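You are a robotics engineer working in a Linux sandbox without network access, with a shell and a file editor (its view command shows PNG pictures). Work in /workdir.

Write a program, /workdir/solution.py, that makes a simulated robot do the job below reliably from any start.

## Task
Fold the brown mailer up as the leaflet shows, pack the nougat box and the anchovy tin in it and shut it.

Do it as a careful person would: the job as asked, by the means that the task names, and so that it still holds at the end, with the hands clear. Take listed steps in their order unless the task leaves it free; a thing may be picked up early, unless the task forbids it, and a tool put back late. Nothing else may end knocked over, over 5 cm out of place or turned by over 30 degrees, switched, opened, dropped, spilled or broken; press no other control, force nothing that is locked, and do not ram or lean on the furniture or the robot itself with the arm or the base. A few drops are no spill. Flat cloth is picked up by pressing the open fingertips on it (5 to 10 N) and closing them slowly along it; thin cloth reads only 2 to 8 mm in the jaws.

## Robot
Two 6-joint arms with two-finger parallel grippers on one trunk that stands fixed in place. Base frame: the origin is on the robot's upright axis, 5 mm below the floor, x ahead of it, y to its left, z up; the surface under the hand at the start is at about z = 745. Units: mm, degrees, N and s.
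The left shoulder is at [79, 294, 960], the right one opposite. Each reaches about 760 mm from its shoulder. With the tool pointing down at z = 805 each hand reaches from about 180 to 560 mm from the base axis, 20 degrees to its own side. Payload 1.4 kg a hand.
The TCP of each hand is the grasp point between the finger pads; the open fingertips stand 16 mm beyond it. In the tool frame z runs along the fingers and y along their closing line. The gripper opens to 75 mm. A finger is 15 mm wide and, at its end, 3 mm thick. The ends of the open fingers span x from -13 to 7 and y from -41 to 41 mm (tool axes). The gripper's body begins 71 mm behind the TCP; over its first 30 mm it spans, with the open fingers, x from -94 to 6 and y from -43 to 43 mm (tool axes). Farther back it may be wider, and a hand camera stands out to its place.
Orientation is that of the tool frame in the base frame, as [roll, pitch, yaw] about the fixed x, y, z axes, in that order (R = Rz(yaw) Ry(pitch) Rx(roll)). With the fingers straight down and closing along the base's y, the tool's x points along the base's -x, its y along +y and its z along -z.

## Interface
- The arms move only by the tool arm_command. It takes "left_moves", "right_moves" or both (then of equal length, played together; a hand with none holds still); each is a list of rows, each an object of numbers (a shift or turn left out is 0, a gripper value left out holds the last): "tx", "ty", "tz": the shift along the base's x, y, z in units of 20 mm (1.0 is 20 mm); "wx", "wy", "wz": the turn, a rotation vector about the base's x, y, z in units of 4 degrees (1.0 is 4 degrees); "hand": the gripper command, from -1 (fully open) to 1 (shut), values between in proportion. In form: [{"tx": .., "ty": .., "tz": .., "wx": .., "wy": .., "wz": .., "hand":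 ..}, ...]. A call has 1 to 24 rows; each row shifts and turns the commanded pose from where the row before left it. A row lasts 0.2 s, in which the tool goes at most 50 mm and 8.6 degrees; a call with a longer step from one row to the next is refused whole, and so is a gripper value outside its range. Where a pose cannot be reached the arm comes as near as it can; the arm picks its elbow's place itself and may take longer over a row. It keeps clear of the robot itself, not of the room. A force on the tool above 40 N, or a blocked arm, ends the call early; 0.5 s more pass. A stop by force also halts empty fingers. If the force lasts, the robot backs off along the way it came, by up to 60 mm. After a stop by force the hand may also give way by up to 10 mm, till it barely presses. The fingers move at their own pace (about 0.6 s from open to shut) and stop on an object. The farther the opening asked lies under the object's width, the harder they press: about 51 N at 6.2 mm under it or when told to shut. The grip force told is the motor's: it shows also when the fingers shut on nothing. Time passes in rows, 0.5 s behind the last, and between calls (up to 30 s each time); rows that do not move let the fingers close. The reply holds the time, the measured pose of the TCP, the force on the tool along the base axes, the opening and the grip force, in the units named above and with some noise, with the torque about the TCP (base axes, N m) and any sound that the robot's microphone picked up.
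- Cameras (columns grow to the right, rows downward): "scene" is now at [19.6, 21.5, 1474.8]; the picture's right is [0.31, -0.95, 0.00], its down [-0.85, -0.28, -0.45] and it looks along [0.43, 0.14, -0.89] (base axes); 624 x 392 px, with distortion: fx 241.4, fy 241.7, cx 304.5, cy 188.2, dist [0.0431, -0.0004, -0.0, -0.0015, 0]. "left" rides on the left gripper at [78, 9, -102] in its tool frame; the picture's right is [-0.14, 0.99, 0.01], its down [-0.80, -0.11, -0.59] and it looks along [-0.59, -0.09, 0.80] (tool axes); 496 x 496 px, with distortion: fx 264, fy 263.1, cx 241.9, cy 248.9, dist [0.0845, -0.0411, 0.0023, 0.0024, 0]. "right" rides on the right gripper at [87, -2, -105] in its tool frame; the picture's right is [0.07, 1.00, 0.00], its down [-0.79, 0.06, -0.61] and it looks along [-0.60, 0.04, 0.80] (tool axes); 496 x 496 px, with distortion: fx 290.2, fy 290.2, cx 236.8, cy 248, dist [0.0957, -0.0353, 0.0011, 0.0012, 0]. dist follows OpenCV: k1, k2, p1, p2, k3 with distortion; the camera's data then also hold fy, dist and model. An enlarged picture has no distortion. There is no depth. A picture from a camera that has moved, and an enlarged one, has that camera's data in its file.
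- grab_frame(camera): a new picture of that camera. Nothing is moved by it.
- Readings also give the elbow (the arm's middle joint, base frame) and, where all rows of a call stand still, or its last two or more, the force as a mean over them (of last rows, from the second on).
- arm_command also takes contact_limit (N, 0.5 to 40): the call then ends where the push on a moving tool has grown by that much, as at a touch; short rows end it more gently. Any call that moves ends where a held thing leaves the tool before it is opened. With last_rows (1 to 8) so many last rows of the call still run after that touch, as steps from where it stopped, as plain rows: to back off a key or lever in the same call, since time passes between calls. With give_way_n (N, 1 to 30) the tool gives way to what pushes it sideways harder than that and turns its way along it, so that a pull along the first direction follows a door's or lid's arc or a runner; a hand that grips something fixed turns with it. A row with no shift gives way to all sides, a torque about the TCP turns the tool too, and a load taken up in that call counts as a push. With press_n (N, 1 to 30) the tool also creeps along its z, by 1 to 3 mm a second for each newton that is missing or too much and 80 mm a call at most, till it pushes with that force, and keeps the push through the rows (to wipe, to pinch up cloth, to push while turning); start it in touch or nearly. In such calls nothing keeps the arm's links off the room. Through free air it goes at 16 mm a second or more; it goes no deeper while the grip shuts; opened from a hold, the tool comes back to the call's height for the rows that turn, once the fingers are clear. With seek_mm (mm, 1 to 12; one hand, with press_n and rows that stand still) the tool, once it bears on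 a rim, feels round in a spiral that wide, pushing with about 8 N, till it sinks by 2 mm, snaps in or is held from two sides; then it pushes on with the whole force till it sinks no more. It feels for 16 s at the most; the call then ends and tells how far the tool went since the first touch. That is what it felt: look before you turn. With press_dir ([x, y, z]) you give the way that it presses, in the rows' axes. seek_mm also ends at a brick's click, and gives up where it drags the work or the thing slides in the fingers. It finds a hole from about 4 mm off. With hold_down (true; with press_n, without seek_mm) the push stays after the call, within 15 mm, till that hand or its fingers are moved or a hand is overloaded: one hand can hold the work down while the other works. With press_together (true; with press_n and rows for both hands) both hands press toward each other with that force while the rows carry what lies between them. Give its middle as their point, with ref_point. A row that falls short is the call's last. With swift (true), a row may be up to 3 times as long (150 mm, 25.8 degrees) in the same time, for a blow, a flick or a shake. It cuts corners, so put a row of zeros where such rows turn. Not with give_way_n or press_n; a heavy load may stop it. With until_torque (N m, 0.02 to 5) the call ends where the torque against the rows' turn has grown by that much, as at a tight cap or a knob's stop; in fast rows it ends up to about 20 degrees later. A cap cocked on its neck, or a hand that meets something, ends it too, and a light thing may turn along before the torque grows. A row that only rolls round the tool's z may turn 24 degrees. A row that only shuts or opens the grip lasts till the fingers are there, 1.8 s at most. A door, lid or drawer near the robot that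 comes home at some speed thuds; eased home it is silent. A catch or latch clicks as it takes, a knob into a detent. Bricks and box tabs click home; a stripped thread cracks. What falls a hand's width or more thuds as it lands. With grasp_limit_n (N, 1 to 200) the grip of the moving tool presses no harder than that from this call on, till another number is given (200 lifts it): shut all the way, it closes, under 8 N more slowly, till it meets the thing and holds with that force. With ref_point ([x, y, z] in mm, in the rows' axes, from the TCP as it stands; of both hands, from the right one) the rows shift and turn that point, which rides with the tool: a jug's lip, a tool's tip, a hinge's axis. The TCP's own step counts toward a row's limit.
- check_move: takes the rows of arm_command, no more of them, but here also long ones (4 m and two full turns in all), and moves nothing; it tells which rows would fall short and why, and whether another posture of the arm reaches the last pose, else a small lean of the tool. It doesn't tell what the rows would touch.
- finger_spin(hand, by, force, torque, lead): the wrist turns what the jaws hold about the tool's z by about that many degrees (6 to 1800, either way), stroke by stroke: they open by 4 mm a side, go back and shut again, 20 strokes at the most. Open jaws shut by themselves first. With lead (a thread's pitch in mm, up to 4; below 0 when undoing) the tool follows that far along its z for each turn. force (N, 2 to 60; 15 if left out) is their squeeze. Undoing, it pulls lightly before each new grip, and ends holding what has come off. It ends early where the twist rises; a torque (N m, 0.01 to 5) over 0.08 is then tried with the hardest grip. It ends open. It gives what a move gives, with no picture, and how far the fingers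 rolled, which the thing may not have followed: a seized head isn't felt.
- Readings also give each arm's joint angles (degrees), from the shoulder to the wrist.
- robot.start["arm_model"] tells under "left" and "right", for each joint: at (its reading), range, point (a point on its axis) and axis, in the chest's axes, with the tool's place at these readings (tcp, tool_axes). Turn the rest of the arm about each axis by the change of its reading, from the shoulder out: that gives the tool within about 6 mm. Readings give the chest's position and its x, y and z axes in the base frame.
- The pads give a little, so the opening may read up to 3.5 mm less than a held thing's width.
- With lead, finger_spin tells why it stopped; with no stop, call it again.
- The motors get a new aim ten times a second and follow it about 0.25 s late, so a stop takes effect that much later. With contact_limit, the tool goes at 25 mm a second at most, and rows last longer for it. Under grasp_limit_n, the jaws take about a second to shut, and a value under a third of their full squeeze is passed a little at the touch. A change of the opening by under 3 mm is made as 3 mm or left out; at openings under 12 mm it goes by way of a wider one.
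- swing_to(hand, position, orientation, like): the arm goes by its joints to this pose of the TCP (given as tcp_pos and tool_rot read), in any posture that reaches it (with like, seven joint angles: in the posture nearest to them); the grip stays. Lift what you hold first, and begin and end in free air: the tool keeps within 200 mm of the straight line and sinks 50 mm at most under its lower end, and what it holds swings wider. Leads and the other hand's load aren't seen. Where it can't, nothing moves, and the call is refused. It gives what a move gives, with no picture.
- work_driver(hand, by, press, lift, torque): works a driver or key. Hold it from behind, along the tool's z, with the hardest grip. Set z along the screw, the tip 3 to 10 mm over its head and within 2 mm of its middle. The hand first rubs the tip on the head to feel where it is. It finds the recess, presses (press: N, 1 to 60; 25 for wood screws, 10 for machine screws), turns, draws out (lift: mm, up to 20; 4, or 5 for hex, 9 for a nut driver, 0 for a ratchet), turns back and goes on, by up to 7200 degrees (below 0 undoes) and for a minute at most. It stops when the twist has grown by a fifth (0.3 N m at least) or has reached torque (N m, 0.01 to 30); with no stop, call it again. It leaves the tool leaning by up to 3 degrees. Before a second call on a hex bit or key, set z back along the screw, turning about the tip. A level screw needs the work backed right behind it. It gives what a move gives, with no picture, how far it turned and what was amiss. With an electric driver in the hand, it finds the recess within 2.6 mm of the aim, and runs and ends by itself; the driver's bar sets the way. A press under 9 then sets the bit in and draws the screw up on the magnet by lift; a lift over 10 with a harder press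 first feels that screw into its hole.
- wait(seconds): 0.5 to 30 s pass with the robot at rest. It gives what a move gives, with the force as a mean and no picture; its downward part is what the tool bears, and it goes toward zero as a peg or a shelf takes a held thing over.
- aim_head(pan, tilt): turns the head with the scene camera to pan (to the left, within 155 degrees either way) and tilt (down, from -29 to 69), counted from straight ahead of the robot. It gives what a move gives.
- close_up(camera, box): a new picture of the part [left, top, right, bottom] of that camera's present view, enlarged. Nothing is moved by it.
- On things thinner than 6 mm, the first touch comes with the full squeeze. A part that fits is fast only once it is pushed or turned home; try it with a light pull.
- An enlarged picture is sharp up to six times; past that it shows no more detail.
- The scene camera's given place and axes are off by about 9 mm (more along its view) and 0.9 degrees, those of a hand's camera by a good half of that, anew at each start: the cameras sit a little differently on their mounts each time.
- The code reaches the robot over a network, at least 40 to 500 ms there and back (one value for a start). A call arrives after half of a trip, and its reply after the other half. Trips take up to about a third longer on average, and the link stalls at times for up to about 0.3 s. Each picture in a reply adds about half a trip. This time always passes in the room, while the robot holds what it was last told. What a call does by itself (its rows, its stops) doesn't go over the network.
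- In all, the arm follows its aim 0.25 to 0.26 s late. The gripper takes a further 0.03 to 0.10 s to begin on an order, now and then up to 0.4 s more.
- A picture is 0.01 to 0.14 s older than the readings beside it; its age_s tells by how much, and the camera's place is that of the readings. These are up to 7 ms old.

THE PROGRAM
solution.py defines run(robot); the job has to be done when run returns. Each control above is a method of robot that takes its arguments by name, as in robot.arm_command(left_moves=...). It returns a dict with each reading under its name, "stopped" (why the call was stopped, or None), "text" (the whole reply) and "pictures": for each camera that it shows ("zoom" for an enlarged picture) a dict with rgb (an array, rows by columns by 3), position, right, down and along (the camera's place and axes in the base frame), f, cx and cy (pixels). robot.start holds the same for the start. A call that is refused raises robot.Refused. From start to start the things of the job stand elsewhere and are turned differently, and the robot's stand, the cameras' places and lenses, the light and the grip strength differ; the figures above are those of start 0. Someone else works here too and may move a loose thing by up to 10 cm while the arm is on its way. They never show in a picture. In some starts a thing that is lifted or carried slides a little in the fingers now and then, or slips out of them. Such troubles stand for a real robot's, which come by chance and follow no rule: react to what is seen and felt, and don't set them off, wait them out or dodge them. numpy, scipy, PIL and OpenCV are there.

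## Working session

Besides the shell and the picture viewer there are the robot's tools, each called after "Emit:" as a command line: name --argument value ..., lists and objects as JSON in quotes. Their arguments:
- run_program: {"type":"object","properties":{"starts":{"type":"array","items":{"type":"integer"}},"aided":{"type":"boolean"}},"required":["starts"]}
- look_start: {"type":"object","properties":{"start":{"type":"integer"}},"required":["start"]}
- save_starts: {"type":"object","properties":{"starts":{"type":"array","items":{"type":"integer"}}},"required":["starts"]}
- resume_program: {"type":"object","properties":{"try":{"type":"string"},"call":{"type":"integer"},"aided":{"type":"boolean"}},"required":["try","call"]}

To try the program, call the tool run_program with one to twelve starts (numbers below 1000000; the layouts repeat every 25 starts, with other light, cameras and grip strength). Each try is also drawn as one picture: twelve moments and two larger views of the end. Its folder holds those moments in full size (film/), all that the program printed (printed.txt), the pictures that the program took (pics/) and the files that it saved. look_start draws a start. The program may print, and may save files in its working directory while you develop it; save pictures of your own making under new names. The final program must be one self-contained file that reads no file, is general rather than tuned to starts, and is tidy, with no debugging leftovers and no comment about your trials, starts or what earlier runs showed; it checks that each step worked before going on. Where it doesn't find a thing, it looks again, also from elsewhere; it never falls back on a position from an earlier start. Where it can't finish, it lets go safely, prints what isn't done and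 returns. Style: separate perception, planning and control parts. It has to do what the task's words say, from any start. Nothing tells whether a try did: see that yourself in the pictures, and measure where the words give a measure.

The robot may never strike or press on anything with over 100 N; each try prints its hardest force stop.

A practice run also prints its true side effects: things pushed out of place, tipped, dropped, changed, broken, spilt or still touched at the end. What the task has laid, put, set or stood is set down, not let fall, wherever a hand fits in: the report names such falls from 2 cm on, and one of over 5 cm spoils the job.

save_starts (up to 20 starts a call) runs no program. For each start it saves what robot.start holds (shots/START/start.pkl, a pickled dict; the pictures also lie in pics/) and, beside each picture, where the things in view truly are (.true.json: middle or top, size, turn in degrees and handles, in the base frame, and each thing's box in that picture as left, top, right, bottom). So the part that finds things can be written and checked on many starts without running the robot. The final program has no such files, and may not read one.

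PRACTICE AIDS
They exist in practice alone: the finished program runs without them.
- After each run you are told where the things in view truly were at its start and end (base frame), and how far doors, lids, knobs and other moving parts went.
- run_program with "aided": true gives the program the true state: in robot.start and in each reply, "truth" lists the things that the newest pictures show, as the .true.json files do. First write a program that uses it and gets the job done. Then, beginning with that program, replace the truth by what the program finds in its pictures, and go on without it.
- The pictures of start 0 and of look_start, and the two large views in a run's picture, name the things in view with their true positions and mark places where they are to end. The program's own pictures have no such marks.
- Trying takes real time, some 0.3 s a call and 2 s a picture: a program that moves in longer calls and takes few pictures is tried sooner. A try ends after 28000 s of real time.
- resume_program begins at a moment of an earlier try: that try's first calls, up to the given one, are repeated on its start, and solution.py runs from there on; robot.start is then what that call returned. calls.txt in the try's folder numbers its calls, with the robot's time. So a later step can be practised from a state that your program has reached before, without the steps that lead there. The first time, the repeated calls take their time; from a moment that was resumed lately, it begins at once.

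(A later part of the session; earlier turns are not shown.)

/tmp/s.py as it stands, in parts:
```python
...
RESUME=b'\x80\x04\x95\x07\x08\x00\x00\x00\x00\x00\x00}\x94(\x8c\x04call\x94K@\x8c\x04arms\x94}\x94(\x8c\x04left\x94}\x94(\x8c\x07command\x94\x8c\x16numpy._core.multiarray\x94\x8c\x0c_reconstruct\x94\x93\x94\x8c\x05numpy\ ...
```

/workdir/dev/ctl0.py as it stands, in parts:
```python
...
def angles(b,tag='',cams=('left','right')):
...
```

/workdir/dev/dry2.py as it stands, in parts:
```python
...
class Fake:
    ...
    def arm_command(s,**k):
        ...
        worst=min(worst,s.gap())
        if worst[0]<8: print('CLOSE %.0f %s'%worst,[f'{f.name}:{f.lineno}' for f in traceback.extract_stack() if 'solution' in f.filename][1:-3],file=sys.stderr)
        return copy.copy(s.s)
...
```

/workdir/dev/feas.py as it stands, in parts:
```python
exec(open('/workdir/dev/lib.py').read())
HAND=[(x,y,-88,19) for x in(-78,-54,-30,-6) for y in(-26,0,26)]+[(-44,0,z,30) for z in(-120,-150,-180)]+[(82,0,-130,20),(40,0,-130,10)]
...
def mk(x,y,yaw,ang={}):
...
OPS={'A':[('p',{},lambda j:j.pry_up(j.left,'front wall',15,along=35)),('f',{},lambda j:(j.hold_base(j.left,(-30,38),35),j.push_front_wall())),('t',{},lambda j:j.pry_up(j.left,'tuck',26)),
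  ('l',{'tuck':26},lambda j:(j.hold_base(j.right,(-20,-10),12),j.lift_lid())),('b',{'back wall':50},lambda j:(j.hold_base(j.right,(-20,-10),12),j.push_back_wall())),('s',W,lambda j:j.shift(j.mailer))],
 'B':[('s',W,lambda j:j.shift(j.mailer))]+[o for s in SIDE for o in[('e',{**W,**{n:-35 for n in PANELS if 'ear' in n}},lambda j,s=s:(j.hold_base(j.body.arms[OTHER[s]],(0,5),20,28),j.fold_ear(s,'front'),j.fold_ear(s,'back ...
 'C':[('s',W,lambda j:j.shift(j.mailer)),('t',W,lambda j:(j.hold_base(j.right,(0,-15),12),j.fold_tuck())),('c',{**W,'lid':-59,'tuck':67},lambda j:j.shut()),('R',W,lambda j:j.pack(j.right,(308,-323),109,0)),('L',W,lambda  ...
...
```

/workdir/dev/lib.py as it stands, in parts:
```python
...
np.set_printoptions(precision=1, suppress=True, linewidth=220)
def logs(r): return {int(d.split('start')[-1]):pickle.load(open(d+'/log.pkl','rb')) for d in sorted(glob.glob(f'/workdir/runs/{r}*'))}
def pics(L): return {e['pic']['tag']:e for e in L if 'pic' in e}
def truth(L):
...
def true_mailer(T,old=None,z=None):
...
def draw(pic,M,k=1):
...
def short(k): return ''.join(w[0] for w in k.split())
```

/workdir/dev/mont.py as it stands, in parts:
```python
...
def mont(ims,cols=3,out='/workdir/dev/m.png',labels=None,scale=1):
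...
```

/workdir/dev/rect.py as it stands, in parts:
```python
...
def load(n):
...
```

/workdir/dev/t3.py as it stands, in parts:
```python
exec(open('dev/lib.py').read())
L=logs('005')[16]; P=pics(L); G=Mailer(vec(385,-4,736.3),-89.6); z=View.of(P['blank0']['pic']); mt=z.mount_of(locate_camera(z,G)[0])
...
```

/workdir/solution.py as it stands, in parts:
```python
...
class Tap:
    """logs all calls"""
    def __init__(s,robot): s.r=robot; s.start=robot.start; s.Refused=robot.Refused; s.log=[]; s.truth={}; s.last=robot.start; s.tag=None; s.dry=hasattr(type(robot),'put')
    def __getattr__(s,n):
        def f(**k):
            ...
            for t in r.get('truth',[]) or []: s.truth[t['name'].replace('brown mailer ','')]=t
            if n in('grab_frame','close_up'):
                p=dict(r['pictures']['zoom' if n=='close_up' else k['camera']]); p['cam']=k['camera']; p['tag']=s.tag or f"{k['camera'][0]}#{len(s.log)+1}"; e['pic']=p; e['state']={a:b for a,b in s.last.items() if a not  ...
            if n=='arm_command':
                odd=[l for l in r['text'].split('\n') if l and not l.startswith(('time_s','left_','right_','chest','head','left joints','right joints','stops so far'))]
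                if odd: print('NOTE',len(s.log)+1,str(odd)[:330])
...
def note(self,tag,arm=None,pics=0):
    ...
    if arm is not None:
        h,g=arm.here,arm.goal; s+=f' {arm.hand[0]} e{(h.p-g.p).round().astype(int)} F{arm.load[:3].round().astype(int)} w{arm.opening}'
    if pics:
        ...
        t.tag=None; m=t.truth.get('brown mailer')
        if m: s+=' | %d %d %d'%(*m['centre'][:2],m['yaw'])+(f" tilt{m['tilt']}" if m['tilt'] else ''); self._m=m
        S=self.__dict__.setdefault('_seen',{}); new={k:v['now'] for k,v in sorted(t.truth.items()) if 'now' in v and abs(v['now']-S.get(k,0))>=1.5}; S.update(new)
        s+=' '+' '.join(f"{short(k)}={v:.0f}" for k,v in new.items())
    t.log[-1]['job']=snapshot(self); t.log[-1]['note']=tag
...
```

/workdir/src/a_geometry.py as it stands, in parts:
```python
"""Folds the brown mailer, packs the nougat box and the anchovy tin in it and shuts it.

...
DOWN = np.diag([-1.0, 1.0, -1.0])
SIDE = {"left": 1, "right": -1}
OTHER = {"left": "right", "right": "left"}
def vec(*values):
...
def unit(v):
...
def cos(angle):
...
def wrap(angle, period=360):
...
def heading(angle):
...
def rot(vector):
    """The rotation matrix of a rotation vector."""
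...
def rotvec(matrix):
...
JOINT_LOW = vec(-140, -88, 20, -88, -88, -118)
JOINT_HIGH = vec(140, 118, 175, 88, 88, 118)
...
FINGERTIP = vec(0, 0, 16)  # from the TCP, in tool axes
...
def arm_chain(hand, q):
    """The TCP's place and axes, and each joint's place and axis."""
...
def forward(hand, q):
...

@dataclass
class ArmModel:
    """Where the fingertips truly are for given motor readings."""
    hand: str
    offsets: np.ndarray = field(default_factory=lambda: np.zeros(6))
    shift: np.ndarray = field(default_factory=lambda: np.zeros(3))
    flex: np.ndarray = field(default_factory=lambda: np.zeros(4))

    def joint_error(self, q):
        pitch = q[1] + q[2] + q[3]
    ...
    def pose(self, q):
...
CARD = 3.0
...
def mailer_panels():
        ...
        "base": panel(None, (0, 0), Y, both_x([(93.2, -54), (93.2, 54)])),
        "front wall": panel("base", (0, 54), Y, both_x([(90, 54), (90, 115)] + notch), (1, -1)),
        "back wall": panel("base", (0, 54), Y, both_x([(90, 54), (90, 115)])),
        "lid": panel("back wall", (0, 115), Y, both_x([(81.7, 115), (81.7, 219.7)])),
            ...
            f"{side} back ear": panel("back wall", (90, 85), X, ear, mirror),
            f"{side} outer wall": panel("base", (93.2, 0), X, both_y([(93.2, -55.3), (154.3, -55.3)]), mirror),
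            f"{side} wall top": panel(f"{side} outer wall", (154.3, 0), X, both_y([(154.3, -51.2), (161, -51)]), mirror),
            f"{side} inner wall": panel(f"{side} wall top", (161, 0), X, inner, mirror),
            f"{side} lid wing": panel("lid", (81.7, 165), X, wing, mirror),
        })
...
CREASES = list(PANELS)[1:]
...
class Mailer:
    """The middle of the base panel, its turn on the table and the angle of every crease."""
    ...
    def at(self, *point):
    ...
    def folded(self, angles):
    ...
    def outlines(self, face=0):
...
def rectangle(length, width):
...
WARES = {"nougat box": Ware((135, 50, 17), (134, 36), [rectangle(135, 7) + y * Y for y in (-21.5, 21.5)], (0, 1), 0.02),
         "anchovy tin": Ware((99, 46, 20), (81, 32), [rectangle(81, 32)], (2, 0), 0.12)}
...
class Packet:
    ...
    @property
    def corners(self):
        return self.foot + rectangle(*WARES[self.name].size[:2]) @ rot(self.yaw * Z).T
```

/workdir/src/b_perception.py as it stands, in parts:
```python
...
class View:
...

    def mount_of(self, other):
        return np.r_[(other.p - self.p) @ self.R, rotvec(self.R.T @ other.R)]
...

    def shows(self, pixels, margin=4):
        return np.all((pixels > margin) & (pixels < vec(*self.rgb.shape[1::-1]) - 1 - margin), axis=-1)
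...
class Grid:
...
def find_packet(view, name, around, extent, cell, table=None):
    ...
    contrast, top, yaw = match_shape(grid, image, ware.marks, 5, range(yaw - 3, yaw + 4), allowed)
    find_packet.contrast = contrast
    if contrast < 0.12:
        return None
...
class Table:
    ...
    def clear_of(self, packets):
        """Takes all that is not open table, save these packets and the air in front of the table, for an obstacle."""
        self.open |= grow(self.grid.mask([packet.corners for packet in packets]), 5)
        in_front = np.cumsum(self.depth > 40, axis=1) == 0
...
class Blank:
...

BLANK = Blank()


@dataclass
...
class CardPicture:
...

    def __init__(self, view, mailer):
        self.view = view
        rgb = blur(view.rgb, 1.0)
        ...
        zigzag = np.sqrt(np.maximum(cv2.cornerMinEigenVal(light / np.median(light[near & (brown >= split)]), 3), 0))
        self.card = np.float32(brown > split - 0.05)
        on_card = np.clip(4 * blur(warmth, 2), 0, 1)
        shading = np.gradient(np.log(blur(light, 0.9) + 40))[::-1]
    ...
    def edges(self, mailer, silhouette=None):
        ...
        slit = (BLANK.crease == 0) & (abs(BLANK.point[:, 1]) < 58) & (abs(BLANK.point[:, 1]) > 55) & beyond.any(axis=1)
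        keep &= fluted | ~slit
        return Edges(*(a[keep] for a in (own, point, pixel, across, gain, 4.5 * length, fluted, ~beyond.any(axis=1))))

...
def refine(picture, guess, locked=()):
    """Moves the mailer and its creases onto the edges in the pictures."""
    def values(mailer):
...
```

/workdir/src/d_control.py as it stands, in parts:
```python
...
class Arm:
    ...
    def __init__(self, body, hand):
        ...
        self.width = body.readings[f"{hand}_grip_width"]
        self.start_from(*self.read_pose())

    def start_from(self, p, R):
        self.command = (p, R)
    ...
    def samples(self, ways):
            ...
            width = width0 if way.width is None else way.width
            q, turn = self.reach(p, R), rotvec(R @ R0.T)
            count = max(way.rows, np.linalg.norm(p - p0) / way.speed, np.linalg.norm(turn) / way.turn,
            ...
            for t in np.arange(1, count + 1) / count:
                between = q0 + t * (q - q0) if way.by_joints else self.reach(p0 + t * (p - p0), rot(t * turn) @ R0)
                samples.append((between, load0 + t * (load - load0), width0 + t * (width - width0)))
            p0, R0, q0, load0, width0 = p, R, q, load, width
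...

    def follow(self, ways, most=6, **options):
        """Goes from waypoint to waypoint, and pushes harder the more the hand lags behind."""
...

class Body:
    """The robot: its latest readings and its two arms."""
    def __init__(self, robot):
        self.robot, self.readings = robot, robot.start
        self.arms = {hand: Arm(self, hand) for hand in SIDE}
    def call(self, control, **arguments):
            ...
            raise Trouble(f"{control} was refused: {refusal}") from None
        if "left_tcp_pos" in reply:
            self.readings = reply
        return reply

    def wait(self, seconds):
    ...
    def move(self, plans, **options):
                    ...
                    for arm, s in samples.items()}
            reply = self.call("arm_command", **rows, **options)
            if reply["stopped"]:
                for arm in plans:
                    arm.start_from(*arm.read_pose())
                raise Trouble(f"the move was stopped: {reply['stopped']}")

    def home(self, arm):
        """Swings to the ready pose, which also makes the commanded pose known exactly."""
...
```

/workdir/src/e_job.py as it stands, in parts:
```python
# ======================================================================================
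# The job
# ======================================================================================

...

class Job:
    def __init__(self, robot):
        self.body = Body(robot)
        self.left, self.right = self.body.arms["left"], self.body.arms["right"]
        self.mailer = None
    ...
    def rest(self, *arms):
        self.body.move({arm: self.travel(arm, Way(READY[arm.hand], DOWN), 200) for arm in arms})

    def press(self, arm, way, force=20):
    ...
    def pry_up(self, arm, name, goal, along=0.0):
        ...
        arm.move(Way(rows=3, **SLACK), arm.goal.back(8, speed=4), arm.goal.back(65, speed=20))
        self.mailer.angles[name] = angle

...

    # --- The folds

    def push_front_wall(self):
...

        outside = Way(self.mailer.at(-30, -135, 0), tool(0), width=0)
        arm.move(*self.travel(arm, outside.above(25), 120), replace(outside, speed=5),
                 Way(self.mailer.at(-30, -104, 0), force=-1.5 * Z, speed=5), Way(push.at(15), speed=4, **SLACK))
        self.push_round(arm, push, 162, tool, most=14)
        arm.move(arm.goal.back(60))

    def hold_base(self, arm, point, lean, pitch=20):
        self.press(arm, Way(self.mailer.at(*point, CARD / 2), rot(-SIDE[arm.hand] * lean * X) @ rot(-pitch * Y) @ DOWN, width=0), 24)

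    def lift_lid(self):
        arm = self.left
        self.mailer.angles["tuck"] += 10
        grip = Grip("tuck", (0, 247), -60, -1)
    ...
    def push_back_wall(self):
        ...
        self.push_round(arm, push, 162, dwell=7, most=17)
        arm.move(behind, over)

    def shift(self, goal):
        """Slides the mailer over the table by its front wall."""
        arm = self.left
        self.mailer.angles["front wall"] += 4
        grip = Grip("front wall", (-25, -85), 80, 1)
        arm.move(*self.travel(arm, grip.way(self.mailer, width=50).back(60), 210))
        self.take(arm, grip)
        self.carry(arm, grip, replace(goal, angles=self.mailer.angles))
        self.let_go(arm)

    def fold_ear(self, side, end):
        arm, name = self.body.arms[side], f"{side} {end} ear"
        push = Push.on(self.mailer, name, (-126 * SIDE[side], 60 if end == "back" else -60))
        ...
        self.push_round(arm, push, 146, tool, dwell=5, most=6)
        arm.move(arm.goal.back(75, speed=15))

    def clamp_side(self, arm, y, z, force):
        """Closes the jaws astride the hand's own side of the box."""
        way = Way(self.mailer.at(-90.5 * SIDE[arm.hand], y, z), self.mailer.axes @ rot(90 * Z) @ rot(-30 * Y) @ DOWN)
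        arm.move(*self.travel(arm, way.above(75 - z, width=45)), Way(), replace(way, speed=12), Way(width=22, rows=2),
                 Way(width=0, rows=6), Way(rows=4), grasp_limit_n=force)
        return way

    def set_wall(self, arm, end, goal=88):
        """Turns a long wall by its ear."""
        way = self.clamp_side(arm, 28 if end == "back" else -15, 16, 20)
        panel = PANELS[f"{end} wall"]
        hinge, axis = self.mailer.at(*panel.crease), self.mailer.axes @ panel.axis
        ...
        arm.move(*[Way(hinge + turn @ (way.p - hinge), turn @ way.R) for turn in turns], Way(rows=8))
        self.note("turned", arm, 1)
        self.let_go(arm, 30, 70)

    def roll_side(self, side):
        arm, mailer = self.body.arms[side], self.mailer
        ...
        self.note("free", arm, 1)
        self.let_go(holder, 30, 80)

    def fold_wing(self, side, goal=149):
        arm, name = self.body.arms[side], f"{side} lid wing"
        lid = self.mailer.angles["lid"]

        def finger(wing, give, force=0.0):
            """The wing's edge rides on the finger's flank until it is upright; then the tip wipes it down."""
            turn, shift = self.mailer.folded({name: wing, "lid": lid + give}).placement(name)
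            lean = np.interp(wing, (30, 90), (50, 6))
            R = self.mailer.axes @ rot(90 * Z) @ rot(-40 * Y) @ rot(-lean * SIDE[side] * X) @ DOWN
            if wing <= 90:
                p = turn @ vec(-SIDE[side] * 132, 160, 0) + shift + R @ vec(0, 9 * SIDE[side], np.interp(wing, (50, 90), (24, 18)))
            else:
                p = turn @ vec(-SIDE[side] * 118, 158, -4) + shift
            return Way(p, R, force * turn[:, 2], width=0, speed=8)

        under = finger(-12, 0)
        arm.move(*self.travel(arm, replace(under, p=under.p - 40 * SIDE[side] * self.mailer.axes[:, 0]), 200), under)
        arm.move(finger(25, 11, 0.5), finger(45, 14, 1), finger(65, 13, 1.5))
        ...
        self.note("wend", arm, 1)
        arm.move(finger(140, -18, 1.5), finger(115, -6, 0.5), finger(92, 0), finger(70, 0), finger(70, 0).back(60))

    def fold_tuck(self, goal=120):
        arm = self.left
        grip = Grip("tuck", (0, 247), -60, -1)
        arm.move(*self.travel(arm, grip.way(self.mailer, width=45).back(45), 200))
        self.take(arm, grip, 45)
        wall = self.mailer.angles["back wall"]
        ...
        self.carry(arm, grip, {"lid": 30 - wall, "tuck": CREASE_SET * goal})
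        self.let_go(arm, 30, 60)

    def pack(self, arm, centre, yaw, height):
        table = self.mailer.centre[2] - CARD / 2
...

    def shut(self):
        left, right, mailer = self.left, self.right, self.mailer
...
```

```bash
cd /workdir && python3 - <<'P'
__name__='x'
exec(open('dev/feas.py').read())
for st,c,yaw in(('A',(410,90),4),('B',(410,20),-90),('C',(410,0),0)):
    for n,ang,f in OPS[st]:
        j=mk(*c,yaw,ang)
        try: f(j)
        except Trouble as e: print(e)
        P=np.array(j.body.pts)-j.mailer.centre; low=P[...,2]-RAD
        for h in(28,45):
            k=low<h
            if k.any(): Q=P[k]; print(st,n,h,'min',low.min().round(),np.unique(np.where(k)[1]),Q[:,:2].min(0).round(),Q[:,:2].max(0).round())
        print('   ',st,n,'max x',(P[...,0]+RAD-.45*P[...,2]).max().round())
P
```

```text
    A p max x 9.0
A f 28 min 3.0 [ 0  3  6  9 10 15] [-142. -242.] [  26. -179.]
A f 45 min 3.0 [ 0  1  3  4  6  7  8  9 10 11 12 15] [-142. -245.] [ 26. 110.]
    A f max x 29.0
    A t max x 40.0
A l 28 min 23.0 [11] [-61. 318.] [-61. 318.]
A l 45 min 23.0 [ 2  5  8 10 11 15] [-157.  289.] [ -1. 351.]
    A l max x -3.0
A b 28 min 22.0 [ 8 11] [-44.  92.] [-22. 101.]
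A b 45 min 22.0 [ 2  5  8 10 11] [-51.  78.] [ 21. 206.]
    A b max x 15.0
    A s max x 1.0
    B s max x -50.0
B e 45 min 31.0 [0 1 2 3 4 5] [-103.  128.] [137. 238.]
    B e max x 154.0
B r 28 min 14.0 [ 5  8 11] [-27. 283.] [ 17. 348.]
B r 45 min 14.0 [ 2  5  7  8 10 11 15] [-125.  217.] [ 39. 356.]
    B r max x 37.0
    B w max x 93.0
B e 45 min 31.0 [0 1 2 3 4 5] [-103. -238.] [ 137. -128.]
    B e max x 152.0
B r 28 min 14.0 [3 6 9] [ -27. -348.] [  17. -283.]
B r 45 min 14.0 [ 0  3  6  7  9 10 15] [-125. -356.] [  39. -217.]
    B r max x 37.0
    B w max x 93.0
    C s max x -3.0
    C t max x 16.0
    C c max x 22.0
    C R max x 25.0
    C L max x 25.0
```

```bash
cd /workdir && python3 - <<'P'
exec(open('dev/lib.py').read())
import re,collections
M=None
for r in('041','049','051','055'):
    L=logs(r)[16]
    for i,e in enumerate(L):
        if 'pic' in e and (e['pic']['tag'].startswith('s_') or 'pried' in e['pic']['tag'] or e['pic']['tag']=='r_up'):
            N=true_mailer(truth(L[:i+1]),M,736.3); print(e['pic']['tag'],N.centre[:2],N.yaw,' '.join(f'{short(n)}={N.angles[n]:.0f}' for n in CREASES if abs(N.angles[n]-(M.angles[n] if M else 0))>3)); M=N
C=collections.Counter()
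for d in glob.glob('runs/0[1-5]*/out.txt'):
    for l in open(d):
        if 'NOTE' in l: C[re.sub(r'-?[\d.]+','#',l[l.index('NOTE'):])[:260]]+=1
for k,v in C.most_common(9): print(v,k.strip())
P
```

```text
l_priedf [393.  91.] -9.0 fw=12
s_front [394.  89.] -9.0 fw=94 lfe=-39 rfe=-39
l_priedt [394.  93.] -9.0 t=21
r_up [395.  96.] -9.0 fw=90 bw=44 t=-1
s_back [395.  96.] -9.0 bw=87 l=-44 lbe=-35 rbe=-35
s_B [408.  38.] -89.0 bw=80
s_ears [409.  38.] -89.0 fw=86 lfe=88 lbe=85 rfe=87 rbe=83
l_priedl [409.  42.] -89.0 
s_left [409.  43.] -89.0 lbe=77
r_priedr [409.  40.] -89.0 riw=9
s_right [409.  40.] -89.0 row=52 rwt=35 riw=69
s_right [407.  42.] -89.0 bw=85 lbe=85 rbe=90 row=90 rwt=70 riw=108
s_left [406.  34.] -88.0 lbe=90 low=90 lwt=70 liw=108
s_pressed [403.  41.] -89.0 fw=89 bw=89 lwt=81 liw=98 rwt=80 riw=99
s_wingl [403.  40.] -89.0 llw=95
s_wingr [404.  40.] -89.0 rlw=95
s_C [405.  18.] 0.0 
s_tuck [405.  18.] 0.0 l=-59 t=69
s_packed [405.  17.] 0.0 
s_in [405.  18.] 0.0 l=64 t=105
s_shut [405.  19.] 0.0 l=92 t=88
22 NOTE ['stops so far: #, the hardest at # N'] None
4 NOTE # ['the right forearm leant on something, up to # N']
3 NOTE # ["right hand out of reach, approached as far as the arm can: row # (row #: the arm would meet the robot's body; short by # mm and # degrees)"]
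3 NOTE ['right hand out of reach, approached as far as the arm can: row # (row #: the arm would meet the other arm; short by # mm and # degrees)'] None
2 NOTE # ['heard: click, click']
2 NOTE # ['left hand out of reach, approached as far as the arm can: row # (row #: the arm would meet the other arm; short by # mm and # degrees)']
1 NOTE # ["left hand out of reach, approached as far as the arm can: row # (row #: the arm would meet the robot's body; short by # mm and # degrees)"]
1 NOTE # ["left hand out of reach, approached as far as the arm can: row # (row #: the arm can't take that pose from this posture; short by # mm and # degrees)"]
1 NOTE ['the right forearm leant on something, up to # N'] None
```

```bash
cd /workdir && python3 - <<'P'
s=open('src/a_geometry.py').read()
s=s.replace('''    flex: np.ndarray = field(default_factory=lambda: np.zeros(4))
''','''    flex: np.ndarray = field(default_factory=lambda: np.zeros(4))
    mount: np.ndarray = field(default_factory=lambda: np.zeros(6))  # of the hand's camera
''')
s=s.replace('''@dataclass
class ArmModel:''','''def hand_bulges(hand, q):
    """The middles of balls, about 35 mm in radius, round the wrist's motor and the corners of the gripper's body."""
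    p, R, joints = arm_chain(hand, q)
    wrist, swing_axis = joints[4]
    return np.vstack([wrist + 75 * swing_axis, p + vec((-65, -35, -70), (-65, 35, -70), (70, 0, -114)) @ R.T])


@dataclass
class ArmModel:''')
open('src/a_geometry.py','w').write(s)

s=open('src/b_perception.py').read()
s=s.replace("    find_packet.contrast = contrast\n    if contrast < 0.12:","    find_packet.contrast = contrast\n    if contrast < 0.5 / cell:")
s=s.replace('''    def mount_of(self, other):''','''    def on_arm(self, model, q):
        """A hand camera's picture with the camera where the arm's model puts it."""
        (p0, R0), (tip, R) = forward(model.hand, q), model.pose(q)
        return replace(self, p=tip + R @ ((self.p - p0) @ R0 - FINGERTIP), R=R @ R0.T @ self.R).remounted(model.mount)

    def mount_of(self, other):''')
s=s.replace('''    def shows(self, pixels''','''    def on_level(self, height):
        """The point at this height that each pixel sees."""
        v, u = np.indices(self.rgb.shape[:2])
        rays = np.dstack([u, v, np.ones_like(u)]) @ (self.R @ np.linalg.inv(self.K)).T
        return self.p + rays * (height - self.p[2]) / np.minimum(rays[..., 2:], -0.01)

    def shows(self, pixels''')
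s=s.replace("    def __init__(self, view, mailer):\n        self.view = view","    def __init__(self, view, mailer, table=None):\n        self.view = view")
s=s.replace('''        self.card = np.float32(brown > split - 0.05)
''','''        self.card, self.screened = np.float32(brown > split - 0.05), np.zeros_like(brown)
        if table:
            below = view.on_level(table.height)
            self.card[(table.support(below) < 0) | (table.room(below) < 0)] = 0.5
            self.screened[below[..., 0] < PLATFORM_SHADE] = 1
''')
s=s.replace("        keep &= fluted | ~slit\n","        keep &= (fluted | ~slit) & (sample(self.screened, pixel[None])[0] == 0)\n")
s=s.replace("BLANK = Blank()\n","BLANK = Blank()\nPLATFORM_SHADE = 215  # up to this x the robot's own platform hides the table from the head\n")
s+='''# --- Calibration

def calibrate(model, sightings, blank):
    """The arm's model that best explains its camera's pictures of the flat blank, and each picture's misfit."""
    spreads = np.repeat([3, 20, 1.5, 6, 0.6], [6, 3, 4, 3, 3])
    slack = np.diag(np.repeat([1.0, 0.2], 3) ** 2)
    fixes = []
    for view, q in sightings:
        located, information, support = locate_camera(view.on_arm(model, q), blank)
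        if support > 0.45:
            covariance = np.linalg.inv(information + 1e-6 * np.eye(6)) + slack
            fixes.append((view, q, located, np.linalg.inv(np.linalg.cholesky(covariance))))

    def model_of(x):
        return ArmModel(model.hand, *np.split(x * spreads, (6, 9, 13)))

    def errors(x):
        trial = model_of(x)
        return np.concatenate([x] + [weigh @ located.mount_of(view.on_arm(trial, q)) for view, q, located, weigh in fixes])

    fit = least_squares(errors, np.r_[model.offsets, model.shift, model.flex, model.mount] / spreads, loss="soft_l1", f_scale=2, max_nfev=10)
    return model_of(fit.x), np.sqrt(np.mean(fit.fun[len(spreads):].reshape(-1, 6) ** 2, axis=1))


class Eyes:
    """Takes pictures and gives them the cameras' true places."""

    def __init__(self, body):
        self.body, self.mount, self.frame = body, np.zeros(6), None

    def aim(self, pan=5, tilt=62):
        self.body.call("aim_head", pan=pan, tilt=tilt)

    def whole(self):
        self.frame = View.of(self.body.call("grab_frame", camera="scene")["pictures"]["scene"])
        return self.frame.remounted(self.mount)

    def zoom(self, points, margin=30):
        pixels = self.frame.remounted(self.mount).project(np.reshape(points, (-1, 1, 3)) + rectangle(2 * margin, 2 * margin))
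        size = vec(*self.frame.rgb.shape[1::-1])
        box = np.r_[np.clip(pixels.min(axis=(0, 1)), 0, size - 40), np.clip(pixels.max(axis=(0, 1)), 40, size)]
        return View.of(self.body.call("close_up", camera="scene", box=box.tolist())["pictures"]["zoom"]).remounted(self.mount)

    def sighting(self, arm):
        self.body.wait(0.5)
        return View.of(self.body.call("grab_frame", camera=arm.hand)["pictures"][arm.hand]), arm.joints

    def from_hand(self, arm):
        view, q = self.sighting(arm)
        return view.on_arm(arm.model, q)

    def level_on(self, guess):
        """Corrects the head camera's tilt by the flat blank. Gives the blank's place, or None if it doesn't fit."""
        view = self.zoom(np.vstack(guess.outlines()))
        located, _, support = locate_camera(view, guess)
        if support < 0.7:
            return None
        turn = rotvec(view.R @ located.R.T)[2]
        self.mount = self.frame.mount_of(replace(view, R=rot(turn * Z) @ located.R))
        return Mailer(view.p + rot(turn * Z) @ (guess.centre - located.p), guess.yaw + turn)


'''
open('src/b_perception.py','w').write(s)

s=open('src/c_planning.py').read()
s=s.replace('''

@dataclass
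class Grip:''','''
ROLLED = {"outer wall": 90, "wall top": 76, "inner wall": 103, "front ear": 90, "back ear": 90}


def on_side(side, angles):
    return {f"{side} {name}": angle for name, angle in angles.items()}


def tilted(hand, lean=0, pitch=0, yaw=0):
    """The tool's axes with the wrist leant to the hand's own side and pitched toward the robot."""
    return rot(-SIDE[hand] * lean * X) @ rot(-pitch * Y) @ rot(SIDE[hand] * yaw * Z) @ DOWN


def viewpoints(hand, blank):
    """Poses like those of the work, from which the hand's camera sees the blank."""
    for lean, pitch, yaw, distance in ((0, 0, 0, 330), (15, 15, 0, 330), (35, 15, 0, 290), (55, 22, 0, 330), (50, 15, -20, 400),
                                       (20, 28, 0, 300), (0, 30, 0, 300), (-12, 12, -20, 230), (0, 5, -50, 210),
                                       (20, 10, 40, 230), (25, 5, 75, 260), (5, 22, 75, 230)):
        R = tilted(hand, lean, pitch, yaw)
        tip = blank.at(0, 40, 0) + 50 * SIDE[hand] * Y - R @ (vec(82, 0, -120) + distance * unit(vec(-0.25, 0, 1)))
        yield Way(vec(np.clip(tip[0], 290, 410), max(tip[1], -240), tip[2]), R, width=0)


def shortfall(values, least):
    return np.maximum(0, least - values)


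def choose_stations(table, blank):
    """Where the mailer is to stand for raising the long walls, for folding the sides, and for packing and shutting."""
    def best(xs, ys, yaw, cost):
        places = np.array([(x, y, blank.centre[2]) for x in xs for y in ys])
        return Mailer(places[np.argmin(cost(places))], yaw)

    turning = np.vstack([outline for yaw in np.linspace(wrap(blank.yaw), 0, 30) for outline in Mailer(np.zeros(3), yaw).outlines()])
    walls = best(range(335, 486, 10), range(50, 151, 10), 0, lambda places: (
        shortfall(table.support(places), 100) + shortfall(table.support(places + 274 * Y), 50)
        + shortfall(table.room(places[:, None] + turning).min(axis=1), 35)
        + shortfall(560 - 0.8 * places[:, 1], places[:, 0]) + 0.1 * np.linalg.norm(places[:, :2] - (405, 80), axis=1)))
    sides = best(range(400, 461, 5), range(0, 51, 10), -90, lambda places: (
        shortfall(table.support(places), 95) + 0.1 * np.linalg.norm(places[:, :2] - (410, 0.3 * blank.centre[1]), axis=1)))
    packing = best(range(405, 451, 5), (10,), 0, lambda places: shortfall(table.support(places), 85) + 0.1 * places[:, 0])
    return walls, sides, packing


def workspace(table, blank, stations):
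    """The distance of each cell of the table from what the mailer and the low parts of the hands will sweep."""
    walls, sides, packing = stations
    swept = [outline for t in np.linspace(0, 1, 20)
             for state in (replace(blank, centre=blank.centre + t * (walls.centre - blank.centre)),
                           replace(walls, yaw=t * wrap(blank.yaw))) for outline in state.outlines()]
    swept += [walls.centre + t * (sides.centre - walls.centre) + rectangle(450, 180) @ rot(-90 * t * Z).T for t in np.linspace(0, 1, 10)]
    swept += [walls.at(-60, 50, 0) + rectangle(210, 640), sides.at(0, -45, 0) + rectangle(750, 200), sides.centre + rectangle(500, 300),
              packing.centre + rectangle(240, 480)]
    return table.signed_distance(~table.grid.mask(swept))


def parking_places(table, room, packet, others):
    """Places for a packet, from the one that is best out of the way."""
    feet = table.grid.points[::3, ::3].reshape(-1, 3)
    places = []
    for yaw in range(0, 180, 30):
        rim = feet[:, None] + Packet(packet.name, np.zeros(3), yaw).rim
        cost = (shortfall(table.lookup(room, rim).min(axis=1), 35) + 3 * shortfall(table.support(rim).min(axis=1), 25)
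                + 3 * shortfall(table.room(rim).min(axis=1), 30) + 0.03 * np.linalg.norm(feet - packet.foot, axis=1)
                + 0.03 * abs(wrap(yaw - packet.yaw, 180))
                + sum(3 * shortfall(np.linalg.norm(feet - other.foot, axis=1), 160) for other in others))
        places += [(cost[i], Packet(packet.name, feet[i], yaw)) for i in np.flatnonzero(cost < 90)]
    return [place for _, place in sorted(places, key=lambda pair: pair[0])]


@dataclass
class Grasp:
    """A hold across a packet's long sides."""
    hand: str
    pitch: float
    yaws: list  # roughly, the tool's turn at each place where it takes or leaves the packet

    def way(self, packet, stage, **details):
        yaw = self.yaws[stage] + wrap(packet.yaw - self.yaws[stage], 180)
        return Way(packet.foot + 4.5 * Z, rot(yaw * Z) @ rot(-self.pitch * Y) @ DOWN, **details)


def choose_grasp(models, table, start, end):
    """The hand and hold that best reach a packet at both places, or None."""
    def ease(model, pitch, yaw, packet):
        way = Grasp(model.hand, pitch, [yaw]).way(packet, 0)
        q, above = model.joints(way.p, way.R), model.joints(way.p + 45 * Z, way.R)
        if q is None or above is None:
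            return -np.inf
        bulges = hand_bulges(model.hand, q) + model.shift
        room = table.room(bulges) + 0.4 * (bulges[:, 2] - table.height) - 35
        return min(12, *np.ravel([q, above] - JOINT_LOW), *np.ravel(JOINT_HIGH - [q, above])) - shortfall(room.min(), 25) / 3

    options = []
    for model in models:
        for pitch in (15, 22, 29, 8, 0):
            best = [max((ease(model, pitch, yaw, packet) + cos(yaw), yaw) for yaw in (packet.yaw, packet.yaw + 180)) for packet in (start, end)]
            options.append((min(best)[0] - abs(pitch - 15) / 10, Grasp(model.hand, pitch, [yaw for _, yaw in best])))
    worth, grasp = max(options, key=lambda pair: pair[0])
    return worth, grasp


@dataclass
class Grip:''').replace('"""The hand and hold that best reach a packet at both places, or None."""','"""How easily a packet is reached at both places, and with which hand and hold."""').replace('''    worth, grasp = max(options, key=lambda pair: pair[0])
    return worth, grasp
''','''    return max(options, key=lambda pair: pair[0])
''')
open('src/c_planning.py','w').write(s)

s=open('src/a_geometry.py').read()
s=s.replace('''    def corners(self):
        return self.foot + rectangle(*WARES[self.name].size[:2]) @ rot(self.yaw * Z).T
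''','''    def rim(self):
        corners = self.foot + rectangle(*WARES[self.name].size[:2]) @ rot(self.yaw * Z).T
        return np.linspace(corners, np.roll(corners, -1, 0), 3, endpoint=False, axis=1).reshape(-1, 3)
''')
open('src/a_geometry.py','w').write(s)
s=open('src/b_perception.py').read().replace('packet.corners','packet.rim'); open('src/b_perception.py','w').write(s)

s=open('src/d_control.py').read()
a=s.index("    def follow(self"); b=s.index("class Body")
s=s[:a]+'''    def follow(self, ways, **options):
        self.body.follow({self: ways}, **options)


'''+s[b:]
a=s.index("    def home(self")
s=s[:a]+'''    def follow(self, plans, most=6, **options):
        """Goes from waypoint to waypoint, and pushes harder the more a hand lags behind."""
        efforts = {arm: np.zeros(3) for arm in plans}
        for ways in zip(*plans.values()):
            for arm in plans:
                lag = arm.goal.p - arm.here.p
                efforts[arm] = np.clip(efforts[arm] + np.clip(0.15 * (lag - np.clip(lag, -1, 1)), -1.5, 1.5), -most, most)
            self.move({arm: [replace(way, force=way.force + efforts[arm])] for arm, way in zip(plans, ways)}, **options)

    def swing(self, arm, p):
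        """Swings through free air to a place, which also makes the commanded pose known exactly."""
        self.call("swing_to", hand=arm.hand, position=p.tolist(), orientation=[180, 0, 180])
        arm.start_from(p, DOWN)
        arm.astray = False


'''
s=s.replace('''        self.start_from(*self.read_pose())

''','''        self.astray = False  # a move has fallen short, so the commanded pose is in doubt
        self.start_from(*self.read_pose())

''',1)
s=s.replace('''            if reply["stopped"]:
''','''            for arm in plans:
                arm.astray |= bool(reply["stopped"]) or f"{arm.hand} hand out of reach" in reply["text"]
            if reply["stopped"]:
''')
s=s.replace('''                between = q0 + t * (q - q0) if way.by_joints else self.reach(p0 + t * (p - p0), rot(t * turn) @ R0)
                samples.append((between, load0''','''                straight = None if way.by_joints else self.model.joints(p0 + t * (p - p0), rot(t * turn) @ R0)
                samples.append((q0 + t * (q - q0) if straight is None else straight, load0''')
s=s.replace("q, turn = self.reach(p, R), rotvec(R @ R0.T)","q, turn = q0 if way.p is None else self.reach(p, R), rotvec(R @ R0.T)")
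open('src/d_control.py','w').write(s)

s=open('src/e_job.py').read()
s=s.replace("# The job\n","# Control: what the hands do to the mailer and the goods\n").replace('''class Job:
    def __init__(self, robot):
        self.body = Body(robot)
''','''class Hands:
    """The single operations. Each starts from the mailer as last seen and leaves it as it is expected to be."""

    def __init__(self, body):
        self.body = body
''')
s=s.replace('''        self.body.move({arm: self.travel(arm, Way(READY[arm.hand], DOWN), 200) for arm in arms})
''','''        away = [arm for arm in arms or (self.left, self.right) if np.linalg.norm(arm.goal.p - READY[arm.hand]) > 1]
        if away:
            self.body.move({arm: self.travel(arm, Way(READY[arm.hand], DOWN), 200) for arm in away})
        for arm in away:
            if arm.astray:
                self.body.swing(arm, READY[arm.hand])

    def stand_aside(self):
        """Takes both hands out of the head's view of the table."""
        self.body.move({arm: [Way(vec(290, 420 * SIDE[hand], 1110), tilted(hand, 0, 60, 25), speed=45, by_joints=True)]
                        for hand, arm in self.body.arms.items()})

    def withdraw(self):
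        """Lets go of whatever the hands hold or press, and draws them back."""
        for arm in sorted((self.left, self.right), key=lambda arm: np.linalg.norm(arm.load)):
            for _ in range(3):
                with suppress(Trouble):
                    here = arm.aloft(arm.here, 0)
                    arm.move(replace(here, rows=3, **SLACK), Way(width=min(75, arm.opening + 14 * (arm.opening > 1.5)), rows=4),
                             arm.aloft(here.back(70, speed=10), 0))
                    self.rest(arm)
                    break

    def expect(self, angles):
        self.mailer = self.mailer.folded(angles)
''')
s=s.replace("self.mailer.angles[name] = angle","self.expect({name: angle})").replace('self.mailer.angles["tuck"] += 10','self.expect({"tuck": self.mailer.angles["tuck"] + 10})').replace('self.mailer.angles["front wall"] += 4','self.expect({"front wall": self.mailer.angles["front wall"] + lean})').replace("def shift(self, goal):","def shift(self, goal, lean=0):")
s=s.replace('''    # --- The folds
''','''    def drag(self, goal):
        """Slides and turns the flat blank under two fingertips."""
        blank = self.mailer
        turn, plans = wrap(goal.yaw - blank.yaw), {}
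        for hand, arm in self.body.arms.items():
            spot = blank.at(0, 15, 0) + 98 * heading(90 * SIDE[hand] - turn / 2) - blank.centre
            path = np.array([blank.centre + t * (goal.centre - blank.centre) + rot(t * turn * Z) @ spot + CARD / 2 * Z
                             for t in np.linspace(0, 1, 4 + int(abs(turn) / 5 + np.linalg.norm(goal.centre - blank.centre) / 12))])
            tools = [tilted(hand, lean, pitch) for lean, pitch in ((18, 20), (28, 24), (38, 28), (48, 30))]
            R = next((R for R in tools if all(arm.model.joints(p, R, 6) is not None for p in path)), tools[-1])
            plans[arm] = [Way(p, R, 4 * unit(onward) - 7 * Z, width=0, rows=2) for p, onward in zip(path, np.gradient(path, axis=0))]
        self.body.move({arm: self.travel(arm, ways[0].above(15, **SLACK), 80) for arm, ways in plans.items()})
        self.body.move({arm: [replace(ways[0], speed=5, **SLACK), Way(force=-7 * Z, rows=3)] for arm, ways in plans.items()})
        self.body.follow({arm: ways + ways[-1:] * 2 for arm, ways in plans.items()}, most=vec(4, 4, 0))
        self.note("drag", self.left), self.note("drag", self.right)
        self.body.move({arm: [replace(arm.here, rows=3, **SLACK), arm.aloft(arm.here, blank.centre[2] + 30)] for arm in plans})
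        self.mailer = replace(goal, angles=blank.angles)

    # --- The folds
''')
s=s.replace('''        self.push_round(arm, push, 162, tool, most=14)
        arm.move(arm.goal.back(60))
''','''        self.push_round(arm, push, 162, tool, most=14)
        arm.move(arm.goal.back(60))
        self.lift_off(self.left)
        self.expect({"front wall": 90, "left front ear": -38, "right front ear": -38})
''').replace('''        outside = Way(self.mailer.at(-30, -135, 0)''','''        self.hold_base(self.left, (-30, 38), 35)
        outside = Way(self.mailer.at(-30, -135, 0)''')
s=s.replace('''        arm.move(behind, over)
''','''        arm.move(behind, over)
        self.expect({"back wall": 87, "lid": -44, "tuck": 0, "left back ear": -35, "right back ear": -35})

    def raise_back_wall(self):
        self.hold_base(self.right, (-20, -10), 12)
        if self.mailer.angles["back wall"] < 35:
            self.lift_lid()
            self.note("lifted", self.left, 2)
        self.push_back_wall()
        self.lift_off(self.right)
''')
s=s.replace('''        arm.move(arm.goal.back(75, speed=15))
''','''        arm.move(arm.goal.back(75, speed=15))
        self.expect({name: 86})

    def fold_ears(self, side, ends):
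        holder = self.body.arms[OTHER[side]]
        self.hold_base(holder, (0, 5), 20, 28)
        for end in ends:
            self.fold_ear(side, end)
        self.lift_off(holder)
''')
s=s.replace('''        self.note("turned", arm, 1)
        self.let_go(arm, 30, 70)
''','''        self.note("turned", arm, 1)
        self.let_go(arm, 30, 70)
        self.expect({f"{end} wall": goal})
''')
s=s.replace('''        self.let_go(holder, 30, 80)
''','''        self.let_go(holder, 30, 80)
        self.expect(on_side(side, ROLLED))

    def seat_tabs(self, side):
        """Wipes a rolled side down between the pads. Gives the number of clicks that the tabs made."""
        arm, before = self.body.arms[side], self.body.clicks
        way = self.clamp_side(arm, 8, 34, 9)
        for depth, force in ((6, 6), (12, 12), (20, 16)):
            if self.body.clicks < before + 2:
                arm.move(way.above(-depth, force=-force * Z, speed=2), Way(rows=3))
                self.note("seat", arm, 1)
        arm.move(replace(arm.here, rows=3, **SLACK))
        self.let_go(arm, 30, 70)
        return self.body.clicks - before
''')
s=s.replace('''        under = finger(-12, 0)
''','''        holder, under = self.body.arms[OTHER[side]], finger(-12, 0)
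        self.clamp_side(holder, -5, 20, 35)
        holder.move(Way(force=-15 * Z, rows=3))
''').replace('''finger(70, 0).back(60))
''','''finger(70, 0).back(60))
        self.let_go(holder, 30, 70)
        self.expect({name: 93})
''')
s=s.replace('''        arm.move(*self.travel(arm, grip.way(self.mailer, width=45).back(45), 200))
''','''        self.hold_base(self.right, (0, -15), 12)
        arm.move(*self.travel(arm, grip.way(self.mailer, width=45).back(45), 200))
''').replace('''        self.let_go(arm, 30, 60)
''','''        self.let_go(arm, 30, 60)
        self.lift_off(self.right)
''')
a=s.index("    def pack(self"); b=s.index("    def shut(self")
s=s[:a]+s[b:]+'''        self.expect({"lid": 91, "tuck": 89})

    # --- The goods

    def pick(self, arm, way):
        arm.move(way.above(25, width=75), Way(rows=2), replace(way, speed=8), Way(width=0), Way(rows=8), grasp_limit_n=10)
        self.note("picked", arm, 1)
        if not 36 < arm.opening < 55:
            raise Trouble("the jaws missed the packet")

    def put(self, arm, way):
        width = arm.opening
        arm.move(way.above(14, speed=9))
        arm.follow([way.above(z, **SLACK) for z in (14, 13, 12, 11, 7, 3, 0, -2, -3, -3)])
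        self.note("placed", arm, 1)
        arm.move(Way(rows=3, **SLACK), Way(width=min(75, width + 12), rows=3), Way(), replace(arm.aloft(way, way.p[2] + 70), speed=12))


'''
open('src/e_job.py','w').write(s)
s=open('src/d_control.py').read()
s=s.replace("self.robot, self.readings = robot, robot.start","self.robot, self.readings, self.clicks = robot, robot.start, 0").replace('''            self.readings = reply
''','''            self.readings = reply
        self.clicks += str(reply.get("heard")).count("click")
''')
open('src/d_control.py','w').write(s)
P
git init -q 2>/dev/null; mv src/e_job.py src/e_hands.py
cat > src/f_job.py <<'E'
# ======================================================================================
# The job
# ======================================================================================

class Job:
    """Takes the steps in the leaflet's order, and looks after each operation whether it has worked."""

    def __init__(self, robot):
        self.body = Body(robot)
        self.eyes, self.hands = Eyes(self.body), Hands(self.body)
        self.mailer = self.table = self.stations = None
        self.packets, self.locked = {}, set()

    def steps(self):
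        return [("find the mailer and calibrate the arms on it", self.get_bearings),
                ("make room for the work", self.make_room),
                ("lay the blank straight", self.lay_straight),
                ("raise the front wall", self.raise_front_wall),
                ("raise the back wall", self.raise_back_wall),
                ("fold in the ears", self.fold_ears),
                ("roll in the right side", lambda: self.roll_in("right")),
                ("roll in the left side", lambda: self.roll_in("left")),
                ("seat the tabs", self.seat_tabs),
                ("fold the lid's wings", self.fold_wings),
                ("fold the tuck flap", self.fold_tuck),
                ("pack the nougat box", lambda: self.pack("nougat box", 0)),
                ("pack the anchovy tin", lambda: self.pack("anchovy tin", WARES["nougat box"].size[2])),
                ("shut the lid", self.shut)]

    def achieve(self, done, operation, tries=3):
        """Repeats an operation till its result is seen."""
        reason = "it did not take"
        for _ in range(tries):
            if done():
                return
            try:
                operation()
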